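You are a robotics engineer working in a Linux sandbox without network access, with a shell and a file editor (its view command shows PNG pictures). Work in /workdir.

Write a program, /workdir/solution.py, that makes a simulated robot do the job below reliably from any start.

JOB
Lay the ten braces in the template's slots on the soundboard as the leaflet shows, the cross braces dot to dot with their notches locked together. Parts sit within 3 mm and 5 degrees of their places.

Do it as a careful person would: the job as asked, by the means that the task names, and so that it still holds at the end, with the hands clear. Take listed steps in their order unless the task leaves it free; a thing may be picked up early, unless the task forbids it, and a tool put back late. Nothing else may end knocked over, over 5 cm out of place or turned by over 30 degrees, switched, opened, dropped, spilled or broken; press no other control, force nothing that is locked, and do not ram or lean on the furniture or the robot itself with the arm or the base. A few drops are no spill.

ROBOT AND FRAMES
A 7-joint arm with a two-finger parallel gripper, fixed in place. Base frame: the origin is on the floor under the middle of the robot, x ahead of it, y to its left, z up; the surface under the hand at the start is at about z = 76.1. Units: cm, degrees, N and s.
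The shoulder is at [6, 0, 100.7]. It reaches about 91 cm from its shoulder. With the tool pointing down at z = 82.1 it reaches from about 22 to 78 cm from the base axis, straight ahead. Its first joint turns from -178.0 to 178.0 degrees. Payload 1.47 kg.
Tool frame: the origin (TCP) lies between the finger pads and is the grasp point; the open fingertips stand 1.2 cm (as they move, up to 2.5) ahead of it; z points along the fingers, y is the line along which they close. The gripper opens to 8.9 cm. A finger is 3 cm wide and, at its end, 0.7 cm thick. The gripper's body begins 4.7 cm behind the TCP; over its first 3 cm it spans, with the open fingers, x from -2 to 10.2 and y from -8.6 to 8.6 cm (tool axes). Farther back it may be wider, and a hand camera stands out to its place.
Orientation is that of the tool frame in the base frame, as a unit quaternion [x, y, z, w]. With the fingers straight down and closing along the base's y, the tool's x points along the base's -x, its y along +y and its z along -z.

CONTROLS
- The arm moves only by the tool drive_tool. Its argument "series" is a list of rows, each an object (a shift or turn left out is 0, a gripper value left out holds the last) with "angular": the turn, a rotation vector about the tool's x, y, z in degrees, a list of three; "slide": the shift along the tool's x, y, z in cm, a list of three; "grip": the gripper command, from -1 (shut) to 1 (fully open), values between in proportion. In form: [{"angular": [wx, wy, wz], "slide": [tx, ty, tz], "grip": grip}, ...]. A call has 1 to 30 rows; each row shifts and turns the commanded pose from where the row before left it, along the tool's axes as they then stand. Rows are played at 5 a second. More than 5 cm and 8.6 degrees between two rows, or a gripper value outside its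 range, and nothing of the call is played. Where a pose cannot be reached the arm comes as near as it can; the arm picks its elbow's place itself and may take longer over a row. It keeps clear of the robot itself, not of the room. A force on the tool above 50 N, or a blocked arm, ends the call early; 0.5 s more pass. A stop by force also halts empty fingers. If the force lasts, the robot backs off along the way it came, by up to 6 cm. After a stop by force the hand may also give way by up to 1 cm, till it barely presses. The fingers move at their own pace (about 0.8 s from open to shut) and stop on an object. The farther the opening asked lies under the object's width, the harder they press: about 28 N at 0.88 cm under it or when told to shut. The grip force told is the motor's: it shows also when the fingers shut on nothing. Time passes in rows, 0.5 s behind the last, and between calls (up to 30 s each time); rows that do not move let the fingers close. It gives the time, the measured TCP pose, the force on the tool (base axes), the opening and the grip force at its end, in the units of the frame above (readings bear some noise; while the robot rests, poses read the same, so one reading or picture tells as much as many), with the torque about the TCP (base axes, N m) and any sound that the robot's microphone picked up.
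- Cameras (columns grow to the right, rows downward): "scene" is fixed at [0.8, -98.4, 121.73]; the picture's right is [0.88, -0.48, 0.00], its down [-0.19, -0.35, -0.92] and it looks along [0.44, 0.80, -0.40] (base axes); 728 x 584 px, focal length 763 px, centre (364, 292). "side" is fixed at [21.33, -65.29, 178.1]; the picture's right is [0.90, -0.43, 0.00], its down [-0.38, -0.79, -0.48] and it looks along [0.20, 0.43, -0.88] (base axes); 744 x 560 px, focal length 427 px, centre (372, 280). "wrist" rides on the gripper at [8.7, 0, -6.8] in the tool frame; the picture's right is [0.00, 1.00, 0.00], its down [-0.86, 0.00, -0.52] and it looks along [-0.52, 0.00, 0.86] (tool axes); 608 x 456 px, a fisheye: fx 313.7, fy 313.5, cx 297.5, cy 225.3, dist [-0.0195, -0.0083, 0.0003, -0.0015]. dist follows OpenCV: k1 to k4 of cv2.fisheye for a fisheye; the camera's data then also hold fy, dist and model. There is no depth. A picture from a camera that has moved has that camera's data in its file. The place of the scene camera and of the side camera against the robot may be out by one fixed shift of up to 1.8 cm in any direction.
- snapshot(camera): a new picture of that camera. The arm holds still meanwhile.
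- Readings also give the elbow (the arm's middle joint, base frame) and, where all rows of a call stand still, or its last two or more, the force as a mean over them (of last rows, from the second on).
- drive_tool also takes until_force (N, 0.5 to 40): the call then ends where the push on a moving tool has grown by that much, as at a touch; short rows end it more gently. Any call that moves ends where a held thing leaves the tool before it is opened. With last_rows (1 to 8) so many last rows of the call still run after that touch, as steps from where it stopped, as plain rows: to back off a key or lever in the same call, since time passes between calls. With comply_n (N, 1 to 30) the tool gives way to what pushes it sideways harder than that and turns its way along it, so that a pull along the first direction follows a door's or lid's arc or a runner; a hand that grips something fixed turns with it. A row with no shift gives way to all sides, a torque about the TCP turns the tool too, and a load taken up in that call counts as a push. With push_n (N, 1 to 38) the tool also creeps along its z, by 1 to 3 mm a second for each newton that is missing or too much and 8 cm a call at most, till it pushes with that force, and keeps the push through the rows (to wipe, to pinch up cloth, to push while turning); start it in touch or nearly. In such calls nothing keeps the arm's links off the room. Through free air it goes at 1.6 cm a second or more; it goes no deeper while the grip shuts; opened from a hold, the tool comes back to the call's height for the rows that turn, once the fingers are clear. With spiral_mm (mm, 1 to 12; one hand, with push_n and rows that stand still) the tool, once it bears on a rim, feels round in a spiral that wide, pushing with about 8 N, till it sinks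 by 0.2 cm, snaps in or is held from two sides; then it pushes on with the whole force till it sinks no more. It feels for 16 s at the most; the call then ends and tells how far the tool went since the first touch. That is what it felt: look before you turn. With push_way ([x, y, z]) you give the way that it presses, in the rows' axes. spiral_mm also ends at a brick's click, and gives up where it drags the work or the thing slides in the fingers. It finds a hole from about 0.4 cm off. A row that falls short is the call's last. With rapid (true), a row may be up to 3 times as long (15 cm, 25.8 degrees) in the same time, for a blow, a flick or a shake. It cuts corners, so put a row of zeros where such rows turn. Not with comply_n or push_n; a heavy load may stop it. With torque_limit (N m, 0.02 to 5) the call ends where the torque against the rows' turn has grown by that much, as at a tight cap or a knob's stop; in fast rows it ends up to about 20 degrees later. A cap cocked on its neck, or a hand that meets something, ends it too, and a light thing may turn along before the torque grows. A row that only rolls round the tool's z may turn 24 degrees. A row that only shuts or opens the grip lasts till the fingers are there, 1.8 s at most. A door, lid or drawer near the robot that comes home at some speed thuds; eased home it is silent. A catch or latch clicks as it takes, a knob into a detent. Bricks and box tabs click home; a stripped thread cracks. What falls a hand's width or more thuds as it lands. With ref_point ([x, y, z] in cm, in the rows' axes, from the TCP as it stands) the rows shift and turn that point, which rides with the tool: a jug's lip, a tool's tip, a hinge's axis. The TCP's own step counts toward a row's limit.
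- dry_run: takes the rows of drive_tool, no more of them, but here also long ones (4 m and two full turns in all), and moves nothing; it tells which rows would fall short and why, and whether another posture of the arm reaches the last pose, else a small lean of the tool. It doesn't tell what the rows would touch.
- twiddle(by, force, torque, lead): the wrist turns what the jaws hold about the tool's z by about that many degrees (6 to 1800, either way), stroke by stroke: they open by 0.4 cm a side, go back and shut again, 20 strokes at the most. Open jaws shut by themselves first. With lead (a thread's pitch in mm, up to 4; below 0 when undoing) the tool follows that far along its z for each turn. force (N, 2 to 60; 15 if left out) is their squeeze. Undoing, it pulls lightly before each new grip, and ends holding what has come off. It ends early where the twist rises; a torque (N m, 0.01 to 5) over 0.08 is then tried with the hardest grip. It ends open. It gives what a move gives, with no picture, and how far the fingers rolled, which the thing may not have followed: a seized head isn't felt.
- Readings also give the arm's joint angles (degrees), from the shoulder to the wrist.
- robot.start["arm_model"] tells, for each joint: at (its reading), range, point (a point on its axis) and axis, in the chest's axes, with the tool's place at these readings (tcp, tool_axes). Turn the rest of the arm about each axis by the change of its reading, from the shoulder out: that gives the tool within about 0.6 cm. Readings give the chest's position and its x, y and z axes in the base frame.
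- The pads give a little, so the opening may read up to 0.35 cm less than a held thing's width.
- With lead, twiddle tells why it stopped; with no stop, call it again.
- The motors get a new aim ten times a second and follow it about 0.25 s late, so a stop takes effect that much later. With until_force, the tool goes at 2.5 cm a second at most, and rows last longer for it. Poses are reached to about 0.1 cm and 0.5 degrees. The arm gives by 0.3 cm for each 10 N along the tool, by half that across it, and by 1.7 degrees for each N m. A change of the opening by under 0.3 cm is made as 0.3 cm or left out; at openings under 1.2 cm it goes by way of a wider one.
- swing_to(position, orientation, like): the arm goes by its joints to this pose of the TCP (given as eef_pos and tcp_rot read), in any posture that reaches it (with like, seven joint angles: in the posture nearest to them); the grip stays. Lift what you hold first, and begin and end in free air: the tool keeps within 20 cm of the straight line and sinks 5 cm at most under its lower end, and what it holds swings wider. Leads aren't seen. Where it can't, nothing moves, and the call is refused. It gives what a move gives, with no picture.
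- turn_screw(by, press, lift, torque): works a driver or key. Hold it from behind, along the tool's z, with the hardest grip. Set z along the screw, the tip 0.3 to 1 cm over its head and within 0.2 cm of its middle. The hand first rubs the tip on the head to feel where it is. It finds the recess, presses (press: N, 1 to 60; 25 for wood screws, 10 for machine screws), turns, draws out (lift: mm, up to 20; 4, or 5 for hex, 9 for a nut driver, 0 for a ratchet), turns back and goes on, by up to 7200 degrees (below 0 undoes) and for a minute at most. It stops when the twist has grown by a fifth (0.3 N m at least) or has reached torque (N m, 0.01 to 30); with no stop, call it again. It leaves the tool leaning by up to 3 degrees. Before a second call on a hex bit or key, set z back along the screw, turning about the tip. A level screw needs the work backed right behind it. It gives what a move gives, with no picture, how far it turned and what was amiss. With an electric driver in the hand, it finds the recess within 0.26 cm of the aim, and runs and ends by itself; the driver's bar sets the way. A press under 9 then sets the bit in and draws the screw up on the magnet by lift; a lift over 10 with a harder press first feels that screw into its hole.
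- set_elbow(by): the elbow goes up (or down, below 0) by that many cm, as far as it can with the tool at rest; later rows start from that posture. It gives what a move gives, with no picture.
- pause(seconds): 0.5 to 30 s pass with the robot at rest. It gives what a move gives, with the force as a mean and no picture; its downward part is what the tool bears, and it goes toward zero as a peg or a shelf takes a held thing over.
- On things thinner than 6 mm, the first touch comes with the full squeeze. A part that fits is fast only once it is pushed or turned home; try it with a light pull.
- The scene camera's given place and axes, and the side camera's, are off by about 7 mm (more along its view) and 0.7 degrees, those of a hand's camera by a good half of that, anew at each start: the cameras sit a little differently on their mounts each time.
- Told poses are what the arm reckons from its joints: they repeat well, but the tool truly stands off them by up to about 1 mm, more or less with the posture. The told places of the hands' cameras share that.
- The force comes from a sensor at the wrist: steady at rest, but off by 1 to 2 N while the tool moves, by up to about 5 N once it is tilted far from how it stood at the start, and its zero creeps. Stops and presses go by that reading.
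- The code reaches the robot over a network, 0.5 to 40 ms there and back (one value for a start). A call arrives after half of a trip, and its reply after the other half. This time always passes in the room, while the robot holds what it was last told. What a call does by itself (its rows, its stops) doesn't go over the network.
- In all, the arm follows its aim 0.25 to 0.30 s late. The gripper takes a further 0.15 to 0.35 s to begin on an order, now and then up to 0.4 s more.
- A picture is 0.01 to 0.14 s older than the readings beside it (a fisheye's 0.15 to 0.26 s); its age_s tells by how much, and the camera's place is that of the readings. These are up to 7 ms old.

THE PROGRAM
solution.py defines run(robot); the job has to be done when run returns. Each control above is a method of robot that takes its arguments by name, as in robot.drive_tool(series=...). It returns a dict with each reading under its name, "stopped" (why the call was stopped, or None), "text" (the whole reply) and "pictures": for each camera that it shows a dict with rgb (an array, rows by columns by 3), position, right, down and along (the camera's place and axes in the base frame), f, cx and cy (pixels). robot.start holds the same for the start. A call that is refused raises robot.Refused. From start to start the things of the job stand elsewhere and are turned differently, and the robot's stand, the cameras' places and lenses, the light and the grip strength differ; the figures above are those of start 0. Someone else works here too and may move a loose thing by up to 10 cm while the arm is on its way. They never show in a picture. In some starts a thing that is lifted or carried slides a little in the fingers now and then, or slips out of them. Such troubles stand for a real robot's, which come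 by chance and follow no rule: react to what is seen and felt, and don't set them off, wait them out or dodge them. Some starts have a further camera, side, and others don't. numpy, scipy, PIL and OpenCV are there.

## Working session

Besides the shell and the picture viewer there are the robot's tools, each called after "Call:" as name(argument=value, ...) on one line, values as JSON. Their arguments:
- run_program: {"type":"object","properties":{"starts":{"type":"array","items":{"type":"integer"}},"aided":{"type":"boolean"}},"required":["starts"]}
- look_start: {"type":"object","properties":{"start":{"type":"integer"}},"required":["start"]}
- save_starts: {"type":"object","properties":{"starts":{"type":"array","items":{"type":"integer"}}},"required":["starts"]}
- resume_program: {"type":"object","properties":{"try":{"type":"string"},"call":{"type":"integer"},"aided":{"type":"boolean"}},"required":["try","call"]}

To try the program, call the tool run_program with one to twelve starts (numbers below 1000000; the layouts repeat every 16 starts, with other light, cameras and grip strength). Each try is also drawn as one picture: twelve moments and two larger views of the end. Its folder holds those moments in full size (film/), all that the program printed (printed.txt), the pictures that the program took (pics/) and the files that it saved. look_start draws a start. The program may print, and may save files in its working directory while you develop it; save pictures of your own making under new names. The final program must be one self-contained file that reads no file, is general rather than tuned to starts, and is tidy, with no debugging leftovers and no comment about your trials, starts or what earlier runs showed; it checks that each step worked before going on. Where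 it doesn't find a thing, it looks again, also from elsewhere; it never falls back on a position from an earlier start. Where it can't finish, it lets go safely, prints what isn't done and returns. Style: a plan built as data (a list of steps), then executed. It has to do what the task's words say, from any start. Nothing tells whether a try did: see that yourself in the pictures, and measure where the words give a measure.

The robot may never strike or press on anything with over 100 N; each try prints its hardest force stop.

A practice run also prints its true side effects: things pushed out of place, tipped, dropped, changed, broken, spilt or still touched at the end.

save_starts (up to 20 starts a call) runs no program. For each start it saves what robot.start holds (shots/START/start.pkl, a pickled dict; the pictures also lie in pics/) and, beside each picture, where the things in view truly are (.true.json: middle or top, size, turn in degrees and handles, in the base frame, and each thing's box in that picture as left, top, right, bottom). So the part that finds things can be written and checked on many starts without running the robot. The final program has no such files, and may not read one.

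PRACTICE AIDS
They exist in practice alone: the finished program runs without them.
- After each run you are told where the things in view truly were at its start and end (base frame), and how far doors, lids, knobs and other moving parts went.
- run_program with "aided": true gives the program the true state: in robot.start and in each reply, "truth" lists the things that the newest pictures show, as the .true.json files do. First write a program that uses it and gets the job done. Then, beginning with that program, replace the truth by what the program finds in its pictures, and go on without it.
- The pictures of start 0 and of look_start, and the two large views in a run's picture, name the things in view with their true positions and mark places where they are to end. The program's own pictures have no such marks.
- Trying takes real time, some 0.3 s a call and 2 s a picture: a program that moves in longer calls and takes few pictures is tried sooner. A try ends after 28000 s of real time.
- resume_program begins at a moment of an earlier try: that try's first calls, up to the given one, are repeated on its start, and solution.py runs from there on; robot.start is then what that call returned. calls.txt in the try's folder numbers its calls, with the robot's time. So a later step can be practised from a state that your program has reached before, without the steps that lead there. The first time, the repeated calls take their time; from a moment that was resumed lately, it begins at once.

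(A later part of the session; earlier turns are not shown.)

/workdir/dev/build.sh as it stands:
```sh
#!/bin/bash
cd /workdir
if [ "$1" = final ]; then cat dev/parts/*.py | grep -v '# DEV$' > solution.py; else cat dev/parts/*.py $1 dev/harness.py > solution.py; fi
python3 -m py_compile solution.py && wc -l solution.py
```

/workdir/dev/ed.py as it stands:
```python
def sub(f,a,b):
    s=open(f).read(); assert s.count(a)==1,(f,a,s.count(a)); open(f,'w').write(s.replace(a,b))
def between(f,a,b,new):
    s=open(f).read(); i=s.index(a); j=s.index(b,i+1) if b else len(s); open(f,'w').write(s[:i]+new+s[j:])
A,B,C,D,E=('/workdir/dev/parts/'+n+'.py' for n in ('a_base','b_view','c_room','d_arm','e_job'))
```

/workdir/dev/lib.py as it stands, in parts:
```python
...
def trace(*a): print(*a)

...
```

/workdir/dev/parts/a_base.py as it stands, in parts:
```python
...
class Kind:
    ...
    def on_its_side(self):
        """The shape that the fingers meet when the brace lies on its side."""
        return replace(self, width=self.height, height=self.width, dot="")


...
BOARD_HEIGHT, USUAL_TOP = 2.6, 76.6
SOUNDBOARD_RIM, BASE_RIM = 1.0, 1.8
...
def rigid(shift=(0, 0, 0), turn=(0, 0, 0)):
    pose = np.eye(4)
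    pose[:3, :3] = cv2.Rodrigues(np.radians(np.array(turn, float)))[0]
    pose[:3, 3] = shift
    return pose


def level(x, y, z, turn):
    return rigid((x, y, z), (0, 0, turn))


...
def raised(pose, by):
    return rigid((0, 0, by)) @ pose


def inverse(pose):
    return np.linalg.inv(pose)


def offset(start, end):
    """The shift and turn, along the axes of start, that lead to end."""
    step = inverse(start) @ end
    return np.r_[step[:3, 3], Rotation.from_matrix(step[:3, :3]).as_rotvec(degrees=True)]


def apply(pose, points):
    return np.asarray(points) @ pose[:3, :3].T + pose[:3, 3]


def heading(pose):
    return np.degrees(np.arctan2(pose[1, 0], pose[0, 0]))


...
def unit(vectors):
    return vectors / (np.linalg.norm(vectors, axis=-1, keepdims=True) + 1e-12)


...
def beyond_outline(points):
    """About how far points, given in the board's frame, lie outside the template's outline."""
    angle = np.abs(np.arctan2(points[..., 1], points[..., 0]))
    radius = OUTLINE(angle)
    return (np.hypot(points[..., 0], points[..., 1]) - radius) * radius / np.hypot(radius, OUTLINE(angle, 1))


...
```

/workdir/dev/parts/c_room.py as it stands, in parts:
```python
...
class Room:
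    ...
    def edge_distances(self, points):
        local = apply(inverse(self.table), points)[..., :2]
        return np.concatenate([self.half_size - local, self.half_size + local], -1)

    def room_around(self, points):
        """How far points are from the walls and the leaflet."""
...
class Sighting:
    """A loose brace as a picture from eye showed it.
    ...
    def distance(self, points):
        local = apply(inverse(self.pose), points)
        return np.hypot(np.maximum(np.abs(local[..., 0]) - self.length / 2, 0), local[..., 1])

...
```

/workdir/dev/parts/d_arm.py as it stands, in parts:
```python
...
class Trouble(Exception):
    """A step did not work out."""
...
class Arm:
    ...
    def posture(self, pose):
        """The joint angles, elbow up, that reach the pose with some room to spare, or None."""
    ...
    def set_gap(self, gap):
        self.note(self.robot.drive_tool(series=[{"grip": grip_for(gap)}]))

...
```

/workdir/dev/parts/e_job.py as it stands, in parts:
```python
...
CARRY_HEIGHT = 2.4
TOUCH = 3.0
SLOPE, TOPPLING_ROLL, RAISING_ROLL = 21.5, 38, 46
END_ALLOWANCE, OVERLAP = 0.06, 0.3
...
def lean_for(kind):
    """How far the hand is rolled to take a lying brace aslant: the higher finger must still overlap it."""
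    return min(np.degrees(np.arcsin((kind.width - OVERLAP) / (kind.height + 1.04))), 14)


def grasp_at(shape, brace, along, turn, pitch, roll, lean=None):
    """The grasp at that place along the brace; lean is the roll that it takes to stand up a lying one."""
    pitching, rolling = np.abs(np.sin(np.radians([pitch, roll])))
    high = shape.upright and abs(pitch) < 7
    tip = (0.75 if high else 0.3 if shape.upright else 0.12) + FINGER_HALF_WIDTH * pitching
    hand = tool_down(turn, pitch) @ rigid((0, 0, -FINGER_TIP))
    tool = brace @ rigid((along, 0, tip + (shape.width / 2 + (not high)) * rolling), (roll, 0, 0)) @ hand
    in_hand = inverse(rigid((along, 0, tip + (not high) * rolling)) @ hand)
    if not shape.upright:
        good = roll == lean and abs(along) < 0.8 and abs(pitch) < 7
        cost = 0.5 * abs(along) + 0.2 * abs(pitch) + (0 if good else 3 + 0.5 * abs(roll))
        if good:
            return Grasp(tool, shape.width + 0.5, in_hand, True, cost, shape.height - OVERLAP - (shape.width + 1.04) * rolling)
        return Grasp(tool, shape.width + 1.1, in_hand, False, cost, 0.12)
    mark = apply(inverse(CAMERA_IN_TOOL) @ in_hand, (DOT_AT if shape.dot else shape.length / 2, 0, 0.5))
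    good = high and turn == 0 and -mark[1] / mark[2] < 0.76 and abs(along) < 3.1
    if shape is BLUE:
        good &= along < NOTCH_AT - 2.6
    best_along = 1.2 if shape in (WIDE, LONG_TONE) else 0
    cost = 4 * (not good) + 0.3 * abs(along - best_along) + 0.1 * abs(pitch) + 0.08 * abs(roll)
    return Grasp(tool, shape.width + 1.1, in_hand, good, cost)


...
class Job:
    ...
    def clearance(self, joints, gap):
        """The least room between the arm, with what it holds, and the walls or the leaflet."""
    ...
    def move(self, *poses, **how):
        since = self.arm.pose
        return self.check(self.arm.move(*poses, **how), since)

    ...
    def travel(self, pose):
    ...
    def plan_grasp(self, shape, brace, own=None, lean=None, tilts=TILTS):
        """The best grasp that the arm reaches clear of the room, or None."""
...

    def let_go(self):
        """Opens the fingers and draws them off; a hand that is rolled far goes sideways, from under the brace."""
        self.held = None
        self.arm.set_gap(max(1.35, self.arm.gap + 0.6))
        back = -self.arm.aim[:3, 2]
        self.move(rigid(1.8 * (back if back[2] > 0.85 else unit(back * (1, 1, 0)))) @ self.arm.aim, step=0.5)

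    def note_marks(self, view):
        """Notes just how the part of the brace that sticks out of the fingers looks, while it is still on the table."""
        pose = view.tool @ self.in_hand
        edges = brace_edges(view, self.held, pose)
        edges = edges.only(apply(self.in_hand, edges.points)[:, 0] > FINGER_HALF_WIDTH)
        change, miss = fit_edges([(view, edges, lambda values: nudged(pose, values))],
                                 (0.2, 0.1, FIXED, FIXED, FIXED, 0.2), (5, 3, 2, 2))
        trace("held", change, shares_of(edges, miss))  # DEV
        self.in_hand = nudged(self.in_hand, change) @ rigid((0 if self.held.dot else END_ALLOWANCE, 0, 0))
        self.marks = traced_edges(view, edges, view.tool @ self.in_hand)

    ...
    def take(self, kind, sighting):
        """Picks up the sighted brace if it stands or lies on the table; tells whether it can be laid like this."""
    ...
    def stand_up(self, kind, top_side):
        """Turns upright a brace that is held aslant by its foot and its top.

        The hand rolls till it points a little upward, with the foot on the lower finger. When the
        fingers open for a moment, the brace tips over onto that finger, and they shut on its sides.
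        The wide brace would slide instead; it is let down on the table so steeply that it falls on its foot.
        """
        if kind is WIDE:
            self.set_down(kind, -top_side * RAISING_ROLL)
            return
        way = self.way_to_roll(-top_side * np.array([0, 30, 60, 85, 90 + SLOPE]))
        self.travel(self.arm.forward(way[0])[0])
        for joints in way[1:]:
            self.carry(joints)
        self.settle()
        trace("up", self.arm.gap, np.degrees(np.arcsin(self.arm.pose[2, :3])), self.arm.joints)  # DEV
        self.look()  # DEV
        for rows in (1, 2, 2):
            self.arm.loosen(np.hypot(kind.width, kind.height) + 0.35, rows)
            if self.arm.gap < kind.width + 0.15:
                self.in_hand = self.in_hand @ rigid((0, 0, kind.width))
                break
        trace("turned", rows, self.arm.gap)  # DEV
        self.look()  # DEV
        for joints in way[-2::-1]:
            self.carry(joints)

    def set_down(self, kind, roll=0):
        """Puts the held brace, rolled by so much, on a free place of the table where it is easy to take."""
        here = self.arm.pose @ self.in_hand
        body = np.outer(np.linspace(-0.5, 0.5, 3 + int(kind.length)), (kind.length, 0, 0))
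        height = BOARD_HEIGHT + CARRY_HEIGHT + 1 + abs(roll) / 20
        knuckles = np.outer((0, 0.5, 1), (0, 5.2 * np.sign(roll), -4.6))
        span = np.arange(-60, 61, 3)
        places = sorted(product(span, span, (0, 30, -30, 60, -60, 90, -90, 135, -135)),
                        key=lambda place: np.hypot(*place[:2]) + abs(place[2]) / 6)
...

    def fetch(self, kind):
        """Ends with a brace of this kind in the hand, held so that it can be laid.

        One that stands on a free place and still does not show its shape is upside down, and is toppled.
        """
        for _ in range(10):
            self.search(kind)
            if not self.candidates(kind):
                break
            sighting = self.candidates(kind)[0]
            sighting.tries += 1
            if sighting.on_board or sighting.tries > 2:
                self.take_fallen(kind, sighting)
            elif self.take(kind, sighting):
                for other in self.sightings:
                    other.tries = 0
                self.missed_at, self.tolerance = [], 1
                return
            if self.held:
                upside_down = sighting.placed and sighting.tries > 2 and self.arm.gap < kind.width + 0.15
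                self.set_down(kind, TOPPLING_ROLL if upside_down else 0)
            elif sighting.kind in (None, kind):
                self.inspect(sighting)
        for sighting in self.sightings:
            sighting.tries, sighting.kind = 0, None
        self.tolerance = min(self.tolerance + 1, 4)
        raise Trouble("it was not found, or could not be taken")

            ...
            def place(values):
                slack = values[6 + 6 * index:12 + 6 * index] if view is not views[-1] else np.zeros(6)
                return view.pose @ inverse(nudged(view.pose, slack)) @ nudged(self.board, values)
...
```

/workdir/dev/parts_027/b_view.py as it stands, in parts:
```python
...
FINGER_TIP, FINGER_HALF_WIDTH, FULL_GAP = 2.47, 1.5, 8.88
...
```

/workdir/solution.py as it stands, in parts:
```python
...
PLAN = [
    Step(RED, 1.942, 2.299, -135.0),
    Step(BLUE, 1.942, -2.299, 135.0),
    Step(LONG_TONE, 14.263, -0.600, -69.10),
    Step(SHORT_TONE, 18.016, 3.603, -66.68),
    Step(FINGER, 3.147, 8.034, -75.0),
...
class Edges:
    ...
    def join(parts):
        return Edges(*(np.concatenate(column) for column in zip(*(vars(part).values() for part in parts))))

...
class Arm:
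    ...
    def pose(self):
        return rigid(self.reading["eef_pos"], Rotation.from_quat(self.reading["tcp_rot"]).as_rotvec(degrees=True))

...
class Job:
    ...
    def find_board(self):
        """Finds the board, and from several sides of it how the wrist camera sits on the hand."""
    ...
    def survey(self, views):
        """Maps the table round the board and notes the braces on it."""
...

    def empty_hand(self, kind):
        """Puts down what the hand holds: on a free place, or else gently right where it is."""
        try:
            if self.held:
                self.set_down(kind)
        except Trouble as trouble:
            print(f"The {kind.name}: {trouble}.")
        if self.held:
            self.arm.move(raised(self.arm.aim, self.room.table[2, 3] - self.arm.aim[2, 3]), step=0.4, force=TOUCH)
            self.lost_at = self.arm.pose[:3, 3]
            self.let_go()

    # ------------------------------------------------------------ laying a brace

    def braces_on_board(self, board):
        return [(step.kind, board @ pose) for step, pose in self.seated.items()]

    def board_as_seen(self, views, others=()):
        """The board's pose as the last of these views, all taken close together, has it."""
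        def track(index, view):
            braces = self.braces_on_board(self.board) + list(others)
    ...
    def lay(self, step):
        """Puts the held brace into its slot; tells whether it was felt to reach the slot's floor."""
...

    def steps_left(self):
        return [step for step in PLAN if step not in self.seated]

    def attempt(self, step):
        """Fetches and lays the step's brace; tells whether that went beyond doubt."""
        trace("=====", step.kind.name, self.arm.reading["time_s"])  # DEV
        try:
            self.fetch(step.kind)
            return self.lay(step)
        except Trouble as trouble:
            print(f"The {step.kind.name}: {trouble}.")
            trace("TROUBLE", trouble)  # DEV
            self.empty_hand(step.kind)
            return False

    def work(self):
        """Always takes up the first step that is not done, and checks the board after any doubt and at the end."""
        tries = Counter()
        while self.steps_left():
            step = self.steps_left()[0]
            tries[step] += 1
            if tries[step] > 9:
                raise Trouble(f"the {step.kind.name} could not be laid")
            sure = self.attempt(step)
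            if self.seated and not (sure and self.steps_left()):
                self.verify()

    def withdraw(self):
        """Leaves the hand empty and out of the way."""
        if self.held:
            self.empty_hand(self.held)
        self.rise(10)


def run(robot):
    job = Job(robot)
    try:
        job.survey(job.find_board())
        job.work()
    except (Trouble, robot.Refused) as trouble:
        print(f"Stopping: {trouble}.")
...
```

```bash
cd /workdir; cat > /tmp/e.py <<'EOF'
exec(open('/workdir/dev/ed.py').read())
sub(E,"SLOPE, TOPPLING_ROLL, RAISING_ROLL = 21.5, 38, 46","SLOPE, TIPPING_ROLL = 21.5, 38")
sub(E,"good = roll == lean and abs(along) < 0.8 and abs(pitch) < 7","good = roll == lean and abs(along) < 0.8 and pitch == 0")
s=open(E).read()
a=s.index("    def let_go(self):"); b=s.index("    def note_marks(")
s=s[:a]+'''    def let_go(self, play=0.6):
        """Opens the fingers by so much and draws them off; a hand that is rolled far goes sideways."""
        self.held = None
        self.arm.set_gap(max(1.35, self.arm.gap + play))
        back = -self.arm.aim[:3, 2]
        self.move(rigid(1.8 * (back if back[2] > 0.85 else unit(back * (1, 1, 0.3)))) @ self.arm.aim, step=0.5)

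'''+s[b:]
a=s.index("    def set_down(self, kind, roll=0):"); b=s.index("    def fetch(")
s=s[:a]+'''    def easy_to_take(self, kind, brace, even_lying):
        ways = [(kind, None)] + [(kind.on_its_side(), way * lean_for(kind)) for way in (1, -1) if even_lying]
        grasps = (self.plan_grasp(shape, brace, lean=lean, tilts=(0,)) for shape, lean in ways)
        return all(grasp and grasp.cost < 1.5 for grasp in grasps)

    def free_place(self, kind, roll, height):
        """A near place on the table for the held brace, roomy if that can be, and the tool's pose there."""
        here = self.arm.pose @ self.in_hand
        body = np.outer(np.linspace(-0.5, 0.5, 3 + int(kind.length)), (kind.length, 0, 0))
        knuckle = np.outer((0, 0.5, 1), (0, 5.2 * np.sign(roll), -4.6))
        rolling = rigid((0, 0, FINGER_TIP), (roll, 0, 0)) @ rigid((0, 0, -FINGER_TIP))
        span = np.arange(-60, 61, 3)
        places = sorted(product(span, span, (0, 30, -30, 60, -60, 90, -90, 135, -135)),
                        key=lambda place: np.hypot(*place[:2]) + abs(place[2]) / 6)
        for margin, (x, y, turn) in product((3.5, 2.2), places):
            brace = level(here[0, 3] + x, here[1, 3] + y, self.room.table[2, 3], heading(here) + turn)
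            tool = brace @ inverse(self.in_hand) @ rolling
            points = np.r_[apply(brace, body), apply(tool, knuckle)]
            if (not 30 < np.linalg.norm(brace[:2, 3] - self.arm.base) < 68
                    or self.room.edge_distances(points).min() < 4 or self.room.room_around(points).min() < 4
                    or beyond_outline(apply(inverse(self.board), points)).min() < BASE_RIM + margin - 0.5
                    or any(other.distance(points).min() < margin for other in self.sightings)):
                continue
            postures = [self.arm.posture(raised(tool, by)) for by in (0, height)]
            if (all(joints is not None and self.clearance(joints, 2) > 1.5 for joints in postures)
                    and self.easy_to_take(kind, brace, even_lying=roll or not self.held.upright)):
                return brace, tool
        raise Trouble("there is no free place on the table")

    def set_down(self, kind, roll=0, play=0.6):
        """Puts the held brace, rolled by so much, on a free place of the table where it is easy to take."""
        height = BOARD_HEIGHT + CARRY_HEIGHT + 1 + abs(roll) / 20
        brace, tool = self.free_place(kind, roll, height)
        trace("set down", brace[:3, 3], heading(brace))  # DEV
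        self.travel(raised(tool, height))
        touch = TOUCH + abs(roll) / 12
        if not self.move(raised(tool, 2), step=0.5, force=touch):
            self.move(raised(tool, -1), step=0.15, force=touch)
        trace("set", offset(tool, self.arm.pose))  # DEV
        self.sightings.append(Sighting(brace, kind.length, quality=0, placed=True))
        self.let_go(play)

'''+s[b:]
s=s.replace("""        The wide brace would slide instead; it is let down on the table so steeply that it falls on its foot.
""","""        The wide brace would slide instead. It is let down on the edge of its foot, and the upper finger,
        barely opened, pushes it upright as the hand draws off.
""").replace("self.set_down(kind, -top_side * RAISING_ROLL)","self.set_down(kind, -top_side * TIPPING_ROLL, play=0.15)").replace("TOPPLING_ROLL","TIPPING_ROLL")
open(E,'w').write(s)
EOF
python3 /tmp/e.py; grep -n "TOPPLING\|RAISING" dev/*.py dev/parts/*.py | head; cat dev/parts/b_view.py
```

```text
dev/x_flip.py:17:            self.set_down(kind, TOPPLING_ROLL)
# ---------------------------------------------------------------- pictures

CAMERA_IN_TOOL = np.array([[0, -0.8557, -0.5175, 8.66], [1, 0, 0, 0], [0, -0.5175, 0.8557, -6.75], [0, 0, 0, 1]])
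CAMERA_IN_TOOL[:3, :3] = Rotation.from_matrix(CAMERA_IN_TOOL[:3, :3]).as_matrix()
FINGER_TIP, FINGER_HALF_WIDTH, FULL_GAP = 2.47, 1.5, 8.88
BODY_EDGE = (2.7, -4.55)
CHANNELS = {"top": (-0.3, 0, 1), "wood": (0.7, 0.3, -0.2), "red": (1, -1, 0), "blue": (-1, 0, 1)}


class View:
    """A picture with its camera. For the wrist camera, gap is the fingers' opening."""

    def __init__(self, picture, gap=None, mount_error=np.zeros(6)):
        self.rgb = np.asarray(picture["rgb"], np.float32)
        self.told = np.eye(4)
        axes = np.array([picture["right"], picture["down"], picture["along"]]).T
        self.told[:3, :3] = Rotation.from_matrix(axes).as_matrix()
        self.told[:3, 3] = picture["position"]
        self.pose = nudged(self.told, mount_error)
        self.tool = self.told @ inverse(CAMERA_IN_TOOL)
        self.gap = gap
        self.focal = np.array([picture["f"], picture.get("fy", picture["f"])])
        self.centre = np.array([picture["cx"], picture["cy"]])
        self.dist = picture["dist"] if picture.get("model") == "fisheye" else None

    def stretch(self, angle):
        return np.polyval([*self.dist[::-1], 1], angle * angle)

    def pixels(self, points, pose=None):
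        local = apply(inverse(self.pose if pose is None else pose), points)
        if self.dist is None:
            return local[..., :2] / np.maximum(local[..., 2:], 1e-3) * self.focal + self.centre
        radius = np.linalg.norm(local[..., :2], axis=-1, keepdims=True) + 1e-9
        angle = np.minimum(np.arctan2(radius, local[..., 2:]), 1.5)
        return local[..., :2] / radius * angle * self.stretch(angle) * self.focal + self.centre

    def sees(self, points):
        """Which points lie in the picture and are not behind the hand."""
        u, v = np.moveaxis(self.pixels(points), -1, 0)
        rows, columns = self.rgb.shape[:2]
        inside = (u > 5) & (u < columns - 6) & (v > 5) & (v < rows - 6)
        if self.gap is None:
            return inside
        inside &= np.hypot(u - columns / 2, v - rows / 2) < 0.505 * columns
        eye = apply(inverse(self.tool), self.pose[:3, 3])
        ray = apply(inverse(self.tool), points) - eye
        tip = np.interp(self.gap, [2.6, 4.4, FULL_GAP], [FINGER_TIP, 2.32, 1.17])
        for x in np.linspace(-FINGER_HALF_WIDTH, FINGER_HALF_WIDTH, 4):
            share = (x - eye[0]) / np.minimum(ray[..., 0], -1e-6)
            across = np.abs(eye[1] + share * ray[..., 1]) - self.gap / 2
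            back = tip - eye[2] - share * ray[..., 2]
            outer = np.interp(back, [0, 2, 4.5, 5], [1.1, 1.8, 2.6, 9])
            inner = np.interp(back, [4, 6], [-0.02, -0.02 - 0.25 * self.gap]) - 0.03 * self.gap
            inside &= ~((share < 1) & (back > -0.25) & (across > inner) & (across < outer))
        body_x, body_z = BODY_EDGE
        return inside & (ray[..., 2] * (eye[0] - body_x) > ray[..., 0] * (eye[2] - body_z))

    def sample(self, image, points):
        """The image's values at a grid of points."""
        uv = self.pixels(points).astype(np.float32)
        return cv2.remap(image, uv[..., 0], uv[..., 1], cv2.INTER_LINEAR)

    def channel(self, name):
        return self.rgb @ np.array(CHANNELS[name], np.float32)

    def greenness(self):
        red, green, blue = np.moveaxis(cv2.GaussianBlur(self.rgb, (0, 0), 1.0), -1, 0)
        return (green - np.maximum(red, blue)) / (green + 15)


# ---------------------------------------------------------------- fitting shapes to a picture's edges


@dataclass
class Edges:
    """Points on a thing's edges. The named channel falls in the direction of the normal."""
    points: np.ndarray
    tangents: np.ndarray
    normals: np.ndarray
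    channels: np.ndarray
    tags: np.ndarray

    @staticmethod
    def of(points, tangents, normals, channel, tag=""):
        points = np.atleast_2d(points)
        return Edges(points, np.broadcast_to(tangents, points.shape), np.broadcast_to(normals, points.shape),
                     np.full(len(points), channel), np.full(len(points), tag))

    @staticmethod
    def flat(points, z, normals, channel, tag=""):
        normals = np.broadcast_to(normals, points.shape)
        normals = np.c_[normals, np.zeros(len(points))]
        return Edges.of(np.c_[points, np.full(len(points), z)], np.cross(normals, (0, 0, 1)), normals, channel, tag)

    @staticmethod
    def circle(x, y, z, radius, count, sign, channel, tag=""):
        radial = direction(np.arange(count) * 360 / count).T
        return Edges.flat((x, y) + radius * radial, z, sign * radial, channel, tag)

    @staticmethod
    def join(parts):
        return Edges(*(np.concatenate(column) for column in zip(*(vars(part).values() for part in parts))))

    def moved(self, pose):
        turn = pose[:3, :3].T
        return Edges(apply(pose, self.points), self.tangents @ turn, self.normals @ turn, self.channels, self.tags)

    def only(self, keep):
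        return Edges(*(column[keep] for column in vars(self).values()))


def edge_slopes(view, edges, reach):
    """How steeply the picture falls across each edge, up to reach pixels to either side."""
    at = view.pixels(edges.points)
    along = unit(view.pixels(edges.points + 0.02 * edges.tangents) - at)
    across = along[:, ::-1] * [-1, 1]
    outward = view.pixels(edges.points + 0.02 * edges.normals) - at
    across *= np.where(np.sum(across * outward, 1) < 0, -1, 1)[:, None]
    shifts = np.arange(-reach - 3, reach + 3.01, 0.25)
    grid = at[:, None, None] + shifts[:, None, None] * across[:, None, None]
    grid = (grid + np.array([-1.5, 0, 1.5])[:, None] * along[:, None, None]).astype(np.float32)
    profiles = np.zeros((len(at), len(shifts)))
    for name in set(edges.channels):
        mine = edges.channels == name
        uv = grid[mine].reshape(mine.sum(), -1, 2)
        values = cv2.remap(view.channel(name), uv[..., 0], uv[..., 1], cv2.INTER_LINEAR,
                           borderMode=cv2.BORDER_REPLICATE)
        profiles[mine] = values.reshape(mine.sum(), -1, 3).mean(2)
    slopes = -4 * gaussian_filter1d(profiles, 3.2, axis=1, order=1)
    return at, across, shifts[11:-11], slopes[:, 11:-11]


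def find_edges(view, edges, reach):
    """For each edge point: whether an edge was found near it, where, and its normal in the picture."""
    at, across, shifts, slopes = edge_slopes(view, edges, reach)
    best = 1 + np.argmax(slopes[:, 1:-1], 1)
    before, peak, after = (slopes[np.arange(len(at)), best + k] for k in (-1, 0, 1))
    found = (peak > 3) & (peak >= before) & (peak >= after)
    shift = shifts[best] + 0.125 * (before - after) / np.minimum(before - 2 * peak + after, -1e-6)
    return found, at + shift[:, None] * across, across


FIXED = 0.002


def fit_edges(tracks, spread, reaches):
    """Finds the parameters that lay edges onto pictures.

    A track is (view, edges, place), where place(parameters) is the pose of the edges' frame.
    spread tells how far each parameter may be from zero. Also gives each point's miss in pixels.
    """
    spread = np.array(spread, float)
    values = np.zeros(len(spread))
    for reach in reaches:
        matches = [find_edges(view, edges.moved(place(values)), reach) for view, edges, place in tracks]
        found = np.concatenate([match[0] for match in matches])

        def misses(trial):
            return np.concatenate([np.sum((view.pixels(apply(place(trial), edges.points)) - at) * across, 1)
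                                   for (view, edges, place), (_, at, across) in zip(tracks, matches)])

        miss = misses(values)
        slope = np.array([misses(values + 1e-4 * row) - miss for row in np.eye(len(values))]).T[found] / 1e-4
        change = np.zeros(len(values))
        for scale in np.geomspace(max(0.4, reach / 2), max(0.4, reach / 6), 4):
            weight = 1 / (scale ** 2 + (miss[found] + slope @ change) ** 2)
            change = -np.linalg.solve(slope.T @ (slope * weight[:, None]) + np.diag(spread ** -2),
                                      slope.T @ (weight * miss[found]) + values / spread ** 2)
        values += change
    return values, np.where(found, np.abs(misses(values)), np.inf)


def hidden_by(view, points, kind, pose, margin=0.15):
    """Which points lie behind a brace."""
    eye = apply(inverse(pose), view.pose[:3, 3])
    ray = apply(inverse(pose), points) - eye
    high = np.array([kind.length / 2, kind.width / 2, kind.height]) + margin
    low = np.array([-high[0], -high[1], -margin])
    ray = np.where(np.abs(ray) < 1e-9, 1e-9, ray)
    first, second = (low - eye) / ray, (high - eye) / ray
    enters, leaves = np.minimum(first, second).max(-1), np.maximum(first, second).min(-1)
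    return (enters < leaves) & (enters < 1)


def template_edges():
    parts = []
    for step in PLAN:
        length, width = step.kind.length + SLOT_PLAY_ALONG, step.kind.width + SLOT_PLAY_ACROSS
        along = np.linspace(0.4 - length / 2, length / 2 - 0.4, int(length / 0.35))
        if step.kind.dot:
            along = along[np.abs(along - NOTCH_AT) > 0.9]
        across = np.linspace(-0.2, 0.2, 5)
        pose = level(step.x, step.y, 0, step.turn)
        for side in (1, -1):
            wall = Edges.flat(np.c_[along, np.full(len(along), side * width / 2)], 0, (0, -side), "top")
            end = Edges.flat(np.c_[np.full(5, side * length / 2), across], 0, (-side, 0), "top")
            parts += [wall.moved(pose), end.moved(pose)]
    parts.append(Edges.circle(*HOLE[:2], 0, HOLE[2], 70, -1, "top", "rim"))
    parts += [Edges.circle(x, y, DOT_RISE, radius, 14, 1, colour) for colour, (x, y, radius) in BOARD_DOTS.items()]
    for start, end in zip(BRIDGE_PLATE, np.roll(BRIDGE_PLATE, -1, 0)):
        share = np.linspace(0.12, 0.88, int(2 * np.linalg.norm(end - start)))[:, None]
        parts.append(Edges.flat(start + share * (end - start), -0.12, unit(end - start)[::-1] * [-1, 1], "wood"))
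    points, normals = outline(count=200)
    return Edges.join(parts + [Edges.flat(points, 0, normals, "top", "rim")])


TEMPLATE_EDGES = template_edges()


def visible_template(view, board, braces=()):
    """The template's edges that the view shows well; braces are the (kind, pose) in the way."""
    edges = TEMPLATE_EDGES.moved(board)
    to_eye = unit(view.pose[:3, 3] - edges.points)
    wall_shows = (edges.tags == "rim") & (np.sum(to_eye * edges.normals, 1) > 0.05)
    keep = view.sees(edges.points) & (to_eye[:, 2] > 0.5) & ~wall_shows
    for kind, pose in braces:
        keep &= ~hidden_by(view, edges.points, kind, pose, 0.25)
    return TEMPLATE_EDGES.only(keep)


def lying_edges(kind, eye):
    """The outline of a brace that lies on its side as seen from the eye, less the edges whose wall shows plainly."""
    x, z = kind.profile()
    corners = np.c_[np.r_[x[0], x, x[-1]], np.zeros(8), np.r_[0, z, 0]]
    parts = []
    for index, (start, end) in enumerate(zip(corners, np.roll(corners, -1, 0))):
        share = np.linspace(0.15, 0.85, 4 + int(2 * np.linalg.norm(end - start)))[:, None]
        tag = {0: "back", 6: "front", 3: "side", 7: "side"}.get(index, "taper")
        along = unit(end - start)
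        outward = np.cross(along, (0, 1, 0))
        wall = kind.width * (outward @ (eye - start)) / np.sum((eye - start) ** 2)
        face = (0, np.sign(eye[1]) * kind.width / 2 * (wall < 0), 0)
        if wall < 0.008:
            parts.append(Edges.of(start + share * (end - start) + face, along, outward, "wood", tag))
    return parts


def standing_edges(kind, eye):
    """The outline of a standing brace's top as seen from the eye, less a side whose wall shows."""
    corner_x, corner_z = kind.profile()
    x = np.linspace(0.12 - kind.length / 2, kind.length / 2 - 0.12, 26 + int(2.5 * kind.length))
    if kind is RED:
        x = x[np.abs(x - NOTCH_AT) > 0.9]
    z = np.interp(x, corner_x, corner_z)
    rise = (np.interp(x + 0.01, corner_x, corner_z) - z) / 0.01
    facing = ((eye[2] - z) - rise * (eye[0] - x)) / np.hypot(eye[2] - z, eye[0] - x) > 0.12
    x, z, tangents = x[facing], z[facing], unit(np.c_[np.ones_like(rise), 0 * rise, rise])[facing]
    parts = [Edges.of(np.c_[x, np.full(len(x), side * kind.width / 2), z], tangents, (0, side, 0), "wood", "side")
             for side in (1, -1) if (side * eye[1] - kind.width / 2) / eye[2] < 0.03]
    across = np.linspace(-0.28, 0.28, 5) * kind.width

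    def crosswise(at, height, side, tag):
        outward = np.array([eye[2] - height, 0, at - eye[0]]) * side
        return Edges.of(np.c_[np.full(5, at), across, np.full(5, height)], (0, 1, 0), unit(outward), "wood", tag)

    for side, tag in ((1, "front"), (-1, "back")):
        corner = np.argmax(side * (corner_x - eye[0]) / (eye[2] - corner_z))
        parts.append(crosswise(corner_x[corner] + 0.02 * side, corner_z[corner], side, tag))
        if side * eye[0] - kind.length / 2 > 0.3 * eye[2]:
            parts.append(crosswise(side * kind.length / 2, 0, side, "foot"))
    if kind.dot:
        parts.append(Edges.circle(DOT_AT, 0, kind.height + DOT_RISE, DOT_RADIUS, 16, 1, kind.dot, "dot"))
    return parts


def brace_edges(view, kind, pose):
    """The brace's edges that the view shows, in the brace's frame."""
    eye = apply(inverse(pose), view.pose[:3, 3])
    edges = Edges.join((lying_edges if abs(pose[2, 1]) > 0.7 else standing_edges)(kind, eye))
    return edges.only(view.sees(apply(pose, edges.points)))
```

```bash
cd /workdir; cat dev/parts/c_room.py
```

```text
# ---------------------------------------------------------------- finding things

GREEN = 0.08
SIGHT_HEIGHT = 1.1


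def ground_grid(middle, reach, cell, z):
    span = np.arange(-reach, reach + cell / 2, cell)
    x, y = np.meshgrid(middle[0] + span, middle[1] + span)
    return np.stack([x, y, np.full_like(x, z)], -1)


def best_place(grid, maps, pattern, reach, turns):
    """Where and how turned a pattern best matches maps of the grid; gives (score, pose)."""
    local = ground_grid((0, 0), reach, grid[0, 1, 0] - grid[0, 0, 0], 0)
    best = (-np.inf, None)
    for turn in turns:
        kernels = pattern(apply(level(0, 0, 0, -turn), local))
        score = sum(cv2.filter2D(values.astype(np.float32), -1, kernel.astype(np.float32),
                                 borderType=cv2.BORDER_CONSTANT) for values, kernel in zip(maps, kernels))
        cell = np.unravel_index(np.argmax(score), score.shape)
        if score[cell] > best[0]:
            best = (score[cell], level(*grid[cell], turn))
    return best


def contrast(inside, outside):
    return inside / inside.sum() - outside / outside.sum()


def rough_board(views):
    """The board's pose to about a centimetre, or None."""
    grid = ground_grid((0, 0), 85, 0.5, USUAL_TOP - 0.3)
    solid, warm, count = np.zeros((3, *grid.shape[:2]))
    for view in views:
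        seen = view.sees(grid)
        red, _, blue = np.moveaxis(view.sample(cv2.GaussianBlur(view.rgb, (0, 0), 1.0), grid), -1, 0)
        solid += seen * np.where(view.sample(view.greenness(), grid) > GREEN, -0.5, 0.5)
        warm += seen * np.clip(3 * (red - blue) / (red + blue + 10), 0, 1)
        count += seen

    def pattern(points):
        out = beyond_outline(points)
        hole = np.hypot(points[..., 0] - HOLE[0], points[..., 1]) < HOLE[2]
        dark = (out < -0.5) & ~hole
        return (contrast(out < SOUNDBOARD_RIM, (out > BASE_RIM) & (out < BASE_RIM + 2.5)),
                contrast((out > 0) & (out < SOUNDBOARD_RIM), dark) + 0.5 * contrast(hole, dark))

    maps = [solid / np.maximum(count, 1), warm / np.maximum(count, 1)]
    _, pose = best_place(grid, maps, pattern, 28, range(0, 360, 6))
    score, pose = best_place(grid, maps, pattern, 28, heading(pose) + np.arange(-4, 5))
    return raised(pose, 0.3) if score > 0.7 else None


def fit_board(views, board, mount_error):
    """The board's pose and the wrist camera's mounting error that explain all views together.

    Also gives the share of the template's edges that were found in the worst view.
    """
    def track(index, view):
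        def place(values):
            camera = nudged(nudged(view.told, mount_error + values[4:10]), values[10 + 6 * index:16 + 6 * index])
            return view.pose @ inverse(camera) @ board @ level(*values[:4])
        return view, visible_template(view, board), place

    tracks = [track(index, view) for index, view in enumerate(views)]
    slack = [0.03] * 3 + [0.06] * 3
    values, miss = fit_edges(tracks, [2, 2, 1, 4] + [0.5] * 6 + slack * len(views), (14, 9, 5, 3, 2, 1.5))
    shares = np.split(miss < 1, np.cumsum([len(edges.points) for _, edges, _ in tracks])[:-1])
    return board @ level(*values[:4]), mount_error + values[4:10], min(share.mean() for share in shares)


@dataclass
class Room:
    """The table, the walls round it and the leaflet, whose frame has y pointing backward."""
    table: np.ndarray
    half_size: np.ndarray
    open_side: int
    leaflet: np.ndarray = None

    def edge_distances(self, points):
        local = apply(inverse(self.table), points)[..., :2]
        return np.concatenate([self.half_size - local, self.half_size + local], -1)

    def room_around(self, points):
        """How far points are from the walls and the leaflet."""
        room = np.delete(self.edge_distances(points), self.open_side, -1).min(-1)
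        if self.leaflet is None:
            return room
        x, y, z = np.moveaxis(apply(inverse(self.leaflet), points), -1, 0)
        cos, sin = direction(LEAFLET_LEAN)
        beside = np.abs(x) - LEAFLET_WIDTH / 2
        before = np.maximum(z * sin - y * cos, z - LEAFLET_HEIGHT)
        outside = np.hypot(np.maximum(beside, 0), np.maximum(before, 0))
        return np.minimum(room, outside + np.minimum(np.maximum(beside, before), 0))

    def behind_leaflet(self, eye, points):
        if self.leaflet is None:
            return np.zeros(points.shape[:-1], bool)
        eye, points = apply(inverse(self.leaflet), eye), apply(inverse(self.leaflet), points)
        hidden = np.zeros(points.shape[:-1], bool)
        for z in np.linspace(0, LEAFLET_HEIGHT, 14):
            at = ray_at(eye, points, z)
            front = z * np.tan(np.radians(LEAFLET_LEAN)) - 1
            hidden |= ((z < eye[2]) & (np.abs(at[..., 0]) < LEAFLET_WIDTH / 2 + 1 + 0.08 * z)
                       & (at[..., 1] > front) & (at[..., 1] < LEAFLET_DEPTH + 1))
        return hidden


def map_room(views, board):
    """Finds the table by its green, and the leaflet as the patch on it where no green is seen."""
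    z = board[2, 3] - BOARD_HEIGHT
    grid = ground_grid(board[:2, 3], 90, 0.4, z)
    green, seen = np.zeros((2, *grid.shape[:2]), bool)
    for view in views:
        visible = view.sees(grid) & (unit(view.pose[:3, 3] - grid)[..., 2] > 0.35)
        green |= visible & (view.sample(view.greenness(), grid) > GREEN)
        seen |= visible
    green = cv2.morphologyEx(green.astype(np.uint8), cv2.MORPH_OPEN, np.ones((3, 3))) > 0
    on_board = beyond_outline(apply(inverse(board), grid)) < BASE_RIM + 0.5
    _, labels = cv2.connectedComponents((green | on_board).astype(np.uint8))
    table_top = labels == labels[len(labels) // 2, len(labels) // 2]
    middle, size, turn = cv2.minAreaRect(grid[table_top & green][:, :2].astype(np.float32))
    room = Room(level(*middle, z, turn), np.array(size) / 2, 0)
    room.open_side = int(np.argmin(room.edge_distances(np.zeros(3))))

    def pattern(points):
        x, y = np.abs(points[..., 0]) - LEAFLET_WIDTH / 2, points[..., 1]
        inside = (x < 0) & (y > 0) & (y < 6)
        return [contrast(inside & (y < 2), (x < 0) & (y < 0) & (y > -2))
                + contrast(inside & (x > -2), (x > 0) & (x < 2) & (y > 0) & (y < 6)),
                inside / inside.sum()]

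    known = seen & ~on_board & (room.edge_distances(grid).min(-1) > 1)
    covered = np.where(green, -0.5, 0.5) * known
    facing = np.degrees(np.arctan2(board[1, 3], board[0, 3])) - 90
    _, pose = best_place(grid, [covered, covered], pattern, 24, facing + np.arange(-75, 76, 5))
    score, pose = best_place(grid, [covered, covered], pattern, 24, heading(pose) + np.arange(-3, 4))
    room.leaflet = pose if score > 1.2 else None
    return room


@dataclass(eq=False)
class Sighting:
    """A loose brace as a picture from eye showed it.

    cut tells that part of it may have been hidden, placed that the robot itself put it there.
    """
    pose: np.ndarray
    length: float
    dot: str = ""
    cut: bool = False
    on_board: bool = False
    eye: np.ndarray = None
    quality: float = 1.0
    looked_at: bool = False
    placed: bool = False
    kind: Kind = None
    tries: int = 0

    def line(self, count=2, share=1.0):
        """Points along the brace, at the height at which it was sighted."""
        return apply(self.pose, np.outer(np.linspace(-share, share, count), (self.length / 2, 0, 0)) + (0, 0, SIGHT_HEIGHT))

    def distance(self, points):
        local = apply(inverse(self.pose), points)
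        return np.hypot(np.maximum(np.abs(local[..., 0]) - self.length / 2, 0), local[..., 1])

    def overlaps(self, other, within):
        return min(self.distance(other.line(3, 0.6)).max(), other.distance(self.line(3, 0.6)).max()) < within

    def misfit(self, kind):
        """How badly this fits the kind of brace; under 1 it is worth a try."""
        if self.kind not in (None, kind) or self.dot not in ("", kind.dot) or self.cut and not self.looked_at:
            return np.inf
        missing = kind.length - self.length
        if self.cut:
            return 0.7 + max(0.5 * missing / kind.length, -0.2 * missing)
        return abs(missing) / (1.2 + 0.04 * kind.length) + 0.3 * (self.dot != kind.dot)


def ray_at(eye, points, z):
    """Where the lines of sight to the points pass the height z."""
    return points + (eye - points) * ((z - points[..., 2]) / (eye[2] - points[..., 2]))[..., None]


def backdrops(view, points, board, room, seated):
    """Which points the view shows against the bare table, against the bare board, and against its dark template."""
    eye, to_board = view.pose[:3, 3], inverse(board)
    visible = view.sees(points) & (unit(eye - points)[..., 2] > 0.6) & ~room.behind_leaflet(eye, points)
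    table = visible.copy()
    for height in (0, 1, 2):
        at = ray_at(eye, points, room.table[2, 3] + height)
        table &= (beyond_outline(apply(to_board, at)) > BASE_RIM + 0.4) & (room.edge_distances(at).min(-1) > 1.2)
    on_board = visible & (beyond_outline(apply(to_board, ray_at(eye, points, board[2, 3] - 0.8))) < BASE_RIM - 0.4)
    at = ray_at(eye, points, board[2, 3])
    for kind, pose in seated:
        on_board[on_board] = ~hidden_by(view, at[on_board], kind, pose, 0.3)
    local = apply(to_board, at)
    x, y = local[..., 0], np.abs(local[..., 1])
    (near, narrow), (far, wide) = BRIDGE_PLATE[:2]
    plate = (x > near - 0.3) & (x < far + 0.3) & (y < np.interp(x, (near, far), (narrow, wide)) + 0.45)
    hole = np.hypot(x - HOLE[0], y) < HOLE[2] + 0.3
    return table, on_board, on_board & (beyond_outline(local) < -0.3) & ~hole & ~plate


def strips(grid, mask, clear):
    """Splits a mask into straight strips, which may run on through places that are not clear.

    Gives the ends of each, its cells, and whether it ends at such a place.
    """
    cell, left = grid[0, 1, 0] - grid[0, 0, 0], mask.copy()
    while True:
        count, labels, sizes, _ = cv2.connectedComponentsWithStats(left.astype(np.uint8))
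        if count < 2 or sizes[1:, 4].max() * cell ** 2 < 0.9:
            return
        blob = labels == 1 + np.argmax(sizes[1:, 4])
        points = grid[blob][:, :2]
        if np.linalg.eigvalsh(np.cov(points.T))[0] > 0.5:
            across = points @ direction(np.arange(0, 180, 2))
            votes = [np.convolve(np.bincount(((row - row.min()) / 0.2).astype(int), minlength=9), np.bartlett(9), "same")
                     for row in across.T]
            best = int(np.argmax([row.max() for row in votes]))
            points = points[np.abs(across[:, best] - across[:, best].min() - 0.2 * np.argmax(votes[best]) - 0.1) < 1]
        axis = np.linalg.eigh(np.cov(points.T))[1][:, 1]
        frame = level(*points.mean(0), grid[0, 0, 2], np.degrees(np.arctan2(axis[1], axis[0])))
        along, across, _ = np.moveaxis(apply(inverse(frame), grid), -1, 0)
        band = np.abs(across) < 1.1
        hidden = np.sort(along[~clear & (np.abs(across) < 0.45)])
        wood = np.sort(along[mask & band])
        breaks = [k for k in np.nonzero(np.diff(wood) > 1.2)[0]
                  if wood[k + 1] - wood[k] > 10
                  or np.diff(np.r_[wood[k], hidden[(hidden > wood[k]) & (hidden < wood[k + 1])], wood[k + 1]]).max() > 1.2]
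        runs = np.split(wood, np.array(breaks, int) + 1)
        first, last = max(runs, key=lambda run: np.sum(blob & band & (along >= run[0]) & (along <= run[-1])))[[0, -1]]
        cells = mask & band & (along >= first) & (along <= last)
        cut = any(np.any(np.abs(hidden - end) < 0.5) for end in (first, last))
        if last - first > 1.5 and np.sum(cells & left) > 0.5 * np.sum(cells):
            yield apply(frame, [(first, 0, 0), (last, 0, 0)]), cells, cut
        left &= ~((np.abs(across) < 1.5) & (along > first - 0.5) & (along < last + 0.5))


def brace_colours(view, grid, table, board, template):
    """Which cells of the grid have the colour of a brace, and which that of either dot."""
    red, green, blue = np.moveaxis(view.sample(cv2.GaussianBlur(view.rgb, (0, 0), 0.6), grid), -1, 0)

    def light_on(plain):
        plain = plain.astype(np.float32)
        return cv2.blur(green * plain, (61, 61)) / (cv2.blur(plain, (61, 61)) + 1e-4)

    light = light_on(table & (view.sample(view.greenness(), grid) > GREEN))
    dots = {"red": table & (red > 1.6 * green + 10), "blue": table & (blue > 1.15 * np.maximum(red, green) + 10)}
    wood = table & (red > 0.95 * green) & (red > 1.12 * blue) & (red > 1.05 * light) | dots["red"] | dots["blue"]
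    if template.sum() > 200:
        warm = red > 1.15 * np.median(red[template] / (blue[template] + 1)) * blue
        paleness = green / (red + 1) / np.median(green[template] / (red[template] + 1))
        brightness = green / (light_on(template & ~warm) + 1)
        on_wood = board & warm & (paleness > 0.965) & (brightness > 2.2)
        wood |= template & warm & (paleness > 0.8) & (brightness > 1.35)
        wood |= cv2.morphologyEx(on_wood.astype(np.uint8), cv2.MORPH_OPEN, np.ones((3, 3))) > 0
    return wood, dots


def sight_braces(view, board, room, seated):
    """The loose braces that a view shows on the table and on the board."""
    eye, z = view.pose[:3, 3], room.table[2, 3]
    reach = 1.3 * (eye[2] - z)
    grid = ground_grid(eye, reach, reach / 300, z + SIGHT_HEIGHT)
    over_table, over_board, over_template = backdrops(view, grid, board, room, seated)
    wood, dots = brace_colours(view, grid, over_table, over_board, over_template)
    sightings = []
    for ends, cells, cut in strips(grid, wood, over_table | over_board):
        on_board = bool(np.sum(cells & over_board) > 0.05 * np.sum(cells))
        dot = next((name for name, spot in dots.items() if np.sum(spot & cells) > 2), "")
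        if dot and (grid[dots[dot] & cells].mean(0) - ends.mean(0)) @ (ends[1] - ends[0]) < 0:
            ends = ends[::-1]
        if on_board:
            ends = ray_at(eye, ends, board[2, 3] + SIGHT_HEIGHT)
        middle, span = ends.mean(0) - (0, 0, SIGHT_HEIGHT), ends[1] - ends[0]
        quality = (eye[2] - z) / np.linalg.norm(eye - middle) ** 2 * (0.1 if cut else 1)
        sightings.append(Sighting(level(*middle, np.degrees(np.arctan2(span[1], span[0]))), np.linalg.norm(span),
                                  dot, cut, on_board, eye, quality))
    return sightings


def triangulated(first, second):
    """The ends of a brace that was sighted from two sides."""
    start, end = second.line()
    normal = np.cross(start - second.eye, end - second.eye)
    rays = first.line() - first.eye
    return first.eye + rays * ((second.eye - first.eye) @ normal / (rays @ normal))[:, None]


def shares_of(edges, miss, side_limit=1.0):
    """For each sort of edge, the share of its points that fit."""
    return {str(tag): float(np.mean(miss[edges.tags == tag] < (side_limit if tag == "side" else 1.5)))
            for tag in set(edges.tags)}


def fit_brace(view, kind, pose, spread, reaches):
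    """Refines a brace's pose; also gives, for each sort of edge in view, the share that fits."""
    for stage in (reaches[:-1], reaches[-1:]):
        edges = brace_edges(view, kind, pose)
        if np.sum(edges.tags == "side") < 8:
            return pose, {"side": 0.0}
        change, miss = fit_edges([(view, edges, lambda values, start=pose: nudged(start, values))], spread, stage)
        pose = nudged(pose, change)
    return pose, shares_of(edges, miss, 1.0 if pose[2, 2] > 0.7 else 1.5)


def guesses_at(sighting, kind):
    """How a brace of this kind may lie or stand where it was sighted."""
    slack = (kind.length - sighting.length) / 2
    places = [sighting.pose @ rigid((shift, 0, 0)) for shift in ((0,) if -0.8 < slack < 0.4 else (slack, -slack))]
    return ([place @ toppling(kind, way) for place in places for way in (1, -1)]
            + [place @ level(0, 0, 0, turn) for turn in ((0, 180) if kind.dot else (0,)) for place in places])


def fit_on_table(view, kind, guess, within):
    """Shifts and turns a standing or lying brace on the table, by about so many cm, till it fits the view."""
    spread = (within, within, FIXED, FIXED, FIXED, 5 * within)
    if guess[2, 2] < 0.7:
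        spread = (within, FIXED, within, FIXED, 5 * within, FIXED)
    pose, shares = fit_brace(view, kind, guess, spread, (12, 7, 4, 2, 2))
    if guess[2, 2] > 0.7 or shares.get("taper", 0) > 0.3: trace("  identify", kind.name, guess[2, 2] > 0.7, pose[:3, 3], round(heading(pose), 2), shares)  # DEV
    return pose, shares


def end_misses(view, kind, pose):
    """For each of the brace's ends in view, by how many pixels the picture's edge misses it, up to 6."""
    edges = brace_edges(view, kind, pose).moved(pose)
    found, at, across = find_edges(view, edges, 6)
    miss = np.where(found, np.abs(np.sum((view.pixels(edges.points) - at) * across, 1)), 6)
    return [np.median(miss[edges.tags == tag]) for tag in ("front", "back") if tag in edges.tags]


def looks_upside_down(view, kind, pose):
    other = kind.upside_down()
    return sum(end_misses(view, other, fit_on_table(view, other, pose, 1.0)[0])) + 1.6 < sum(end_misses(view, kind, pose))


def identify(view, kind, sighting):
    """The pose of the sighted brace if it is of this kind and stands on its foot or lies on its side, else None."""
    for guess in guesses_at(sighting, kind):
        pose, shares = fit_on_table(view, kind, guess, 1.0)
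        standing = guess[2, 2] > 0.7
        shape_fits = shares.get("dot", 1) if standing else shares.get("taper", 0)
        if shares["side"] > 0.7 and shape_fits > 0.55:
            edges = brace_edges(view, kind, pose)
            found = find_edges(view, edges.moved(pose), 4)[0]
            ends = [max(shares[tag], found[edges.tags == tag].mean()) > 0.5 for tag in ("front", "back") if tag in shares]
            if all(ends) and (ends or "dot" in shares):
                return None if standing and kind is FINGER and looks_upside_down(view, kind, pose) else pose
    return None


def traced_edges(view, edges, pose):
    """Those of the edges that the view shows, each moved to just where it shows it."""
    found, at, across = find_edges(view, edges.moved(pose), 2.5)
    here, outward = (np.sum((view.pixels(apply(pose, edges.points + step * edges.normals)) - at) * across, 1)
                     for step in (0, 0.01))
    return replace(edges, points=edges.points + (0.01 * here / (here - outward))[:, None] * edges.normals).only(found)
```

```bash
cd /workdir; sed -i 's/TOPPLING_ROLL/TIPPING_ROLL/' dev/x_flip.py; cat > /tmp/e.py <<'EOF'
exec(open('/workdir/dev/ed.py').read())
s=open(E).read()
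a=s.index("    def empty_hand(self, kind):"); b=s.index("    # ------------------------------------------------------------ laying a brace")
s=s[:a]+'''    def empty_hand(self, kind):
        """Puts down what the hand holds: on a free place, or else gently right where it is."""
        if self.held:
            self.tried(f"Putting down the {kind.name}", self.set_down, kind)
        if self.held:
            self.arm.move(raised(self.arm.aim, self.room.table[2, 3] - self.arm.aim[2, 3]), step=0.4, force=TOUCH)
            self.lost_at = self.arm.pose[:3, 3]
            self.let_go()

'''+s[b:]
a=s.index("    def steps_left(self):")
s=s[:a]+'''    def steps_left(self):
        return [step for step in PLAN if step not in self.seated]

    def tried(self, what, action, *arguments):
        """What the action gives, or None, with a message, if it does not work out."""
        try:
            return action(*arguments)
        except (Trouble, self.robot.Refused, ValueError, cv2.error) as trouble:
            print(f"{what}: {trouble}.")
            trace("TROUBLE", repr(trouble), "" if isinstance(trouble, Trouble) else _tb.format_exc())  # DEV
            return None

    def carry_out(self, step):
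        """Fetches and lays the step's brace; tells whether that went beyond doubt."""
        trace("=====", step.kind.name, self.arm.reading["time_s"])  # DEV
        self.fetch(step.kind)
        return self.lay(step)

    def work(self):
        """Always takes up the first step that is not done, and checks the board after any doubt and at the end."""
        self.survey(self.find_board())
        tries = Counter()
        while self.steps_left():
            step = self.steps_left()[0]
            tries[step] += 1
            if tries[step] > 9:
                raise Trouble(f"the {step.kind.name} could not be laid")
            sure = self.tried(f"The {step.kind.name}", self.carry_out, step)
            self.empty_hand(step.kind)
            if self.seated and not (sure and self.steps_left()):
                self.tried("Checking the board", self.verify)


def run(robot):
    job = Job(robot)
    job.tried("Stopping", job.work)
    job.tried("Drawing the hand clear", job.rise, 10)
    missing = [step.kind.name for step in job.steps_left()]
    print("Not laid: " + ", ".join(missing) + "." if missing else "All ten braces sit in their slots.")
'''
open(E,'w').write(s)
EOF
python3 /tmp/e.py; dev/build.sh final; awk 'length>120{print FILENAME":"FNR": "length": "$0}' solution.py; python3 -m pyflakes solution.py 2>&1 | head; grep -n "withdraw\|attempt" dev/x_*.py; cat dev/x_drop.py
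```

```text
1721 solution.py
solution.py:608: 124:         return apply(self.pose, np.outer(np.linspace(-share, share, count), (self.length / 2, 0, 0)) + (0, 0, SIGHT_HEIGHT))
solution.py:666: 121:             votes = [np.convolve(np.bincount(((row - row.min()) / 0.2).astype(int), minlength=9), np.bartlett(9), "same")
solution.py:678: 123:                   or np.diff(np.r_[wood[k], hidden[(hidden > wood[k]) & (hidden < wood[k + 1])], wood[k + 1]]).max() > 1.2]
solution.py:783: 122:     return sum(end_misses(view, other, fit_on_table(view, other, pose, 1.0)[0])) + 1.6 < sum(end_misses(view, kind, pose))
solution.py:795: 122:             ends = [max(shares[tag], found[edges.tags == tag].mean()) > 0.5 for tag in ("front", "back") if tag in shares]
solution.py:1011: 127:             return Grasp(tool, shape.width + 0.5, in_hand, True, cost, shape.height - OVERLAP - (shape.width + 1.04) * rolling)
solution.py:1123: 127:         stopped = self.move(*(self.arm.forward(stop)[0] for stop in np.linspace(self.arm.joints, joints, count)[1:]), step=2.4)
solution.py:1188: 121:                 self.travel(rigid((*(self.arm.base + 32 * direction(bearing)), USUAL_TOP + 32)) @ tool_down(bearing, 30))
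solution.py:1452: 128:             return np.linalg.norm(spot - self.arm.pose[:3, 3]) + 100 * (over_board or self.room.edge_distances(spot).min() < 10)
python3.13: No module named pyflakes
dev/x_flip.py:8:_attempt, _done = Job.attempt, set()
dev/x_flip.py:9:def x_attempt(self, step):
dev/x_flip.py:42:    return _attempt(self, step)
dev/x_flip.py:43:Job.attempt = x_attempt

_lay = Job.lay
_dropped = set()
def _drop_lay(self, step):
    index = PLAN.index(step)
    rng = np.random.default_rng(int(abs(self.robot.start["eef_pos"][0] * 100 + self.robot.start["eef_pos"][1] * 1e4)) + index + SEED)
    if step in _dropped or rng.random() > (0.3 if step.kind is FINGER else 0.65):
        return _lay(self, step)
    _dropped.add(step)
    seat, beside = self.choose_seat(step)
    goal = self.arm.posture(self.board @ seat @ beside @ inverse(self.in_hand))
    self.rise()
    route = self.route(goal)
    for joints in route[:-1]: self.carry(joints)
    start, share = self.arm.joints, rng.uniform(0.3, 1.0)
    self.carry(start + share * (goal - start))
    since = self.arm.pose
    ahead = self.arm.forward(start + (share + 0.05) * (goal - start))[0]
    way = unit(offset(since, ahead)[:3] * (1, 1, 0))
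    self.arm.note(self.robot.drive_tool(series=[{"slide": (way * 0.5).tolist(), "grip": -0.5}] + [{"slide": (way * 1.8).tolist()}] * 4 + [{"grip": -1}] + [{}] * 4))
    self.arm.aim = self.arm.pose
    trace("DROPPED", step.kind.name, apply(inverse(self.board), since[:3, 3]), self.arm.gap)
    self.check(None, since)
    raise Trouble("experiment: still held")
Job.lay = _drop_lay
SEED = 0
```

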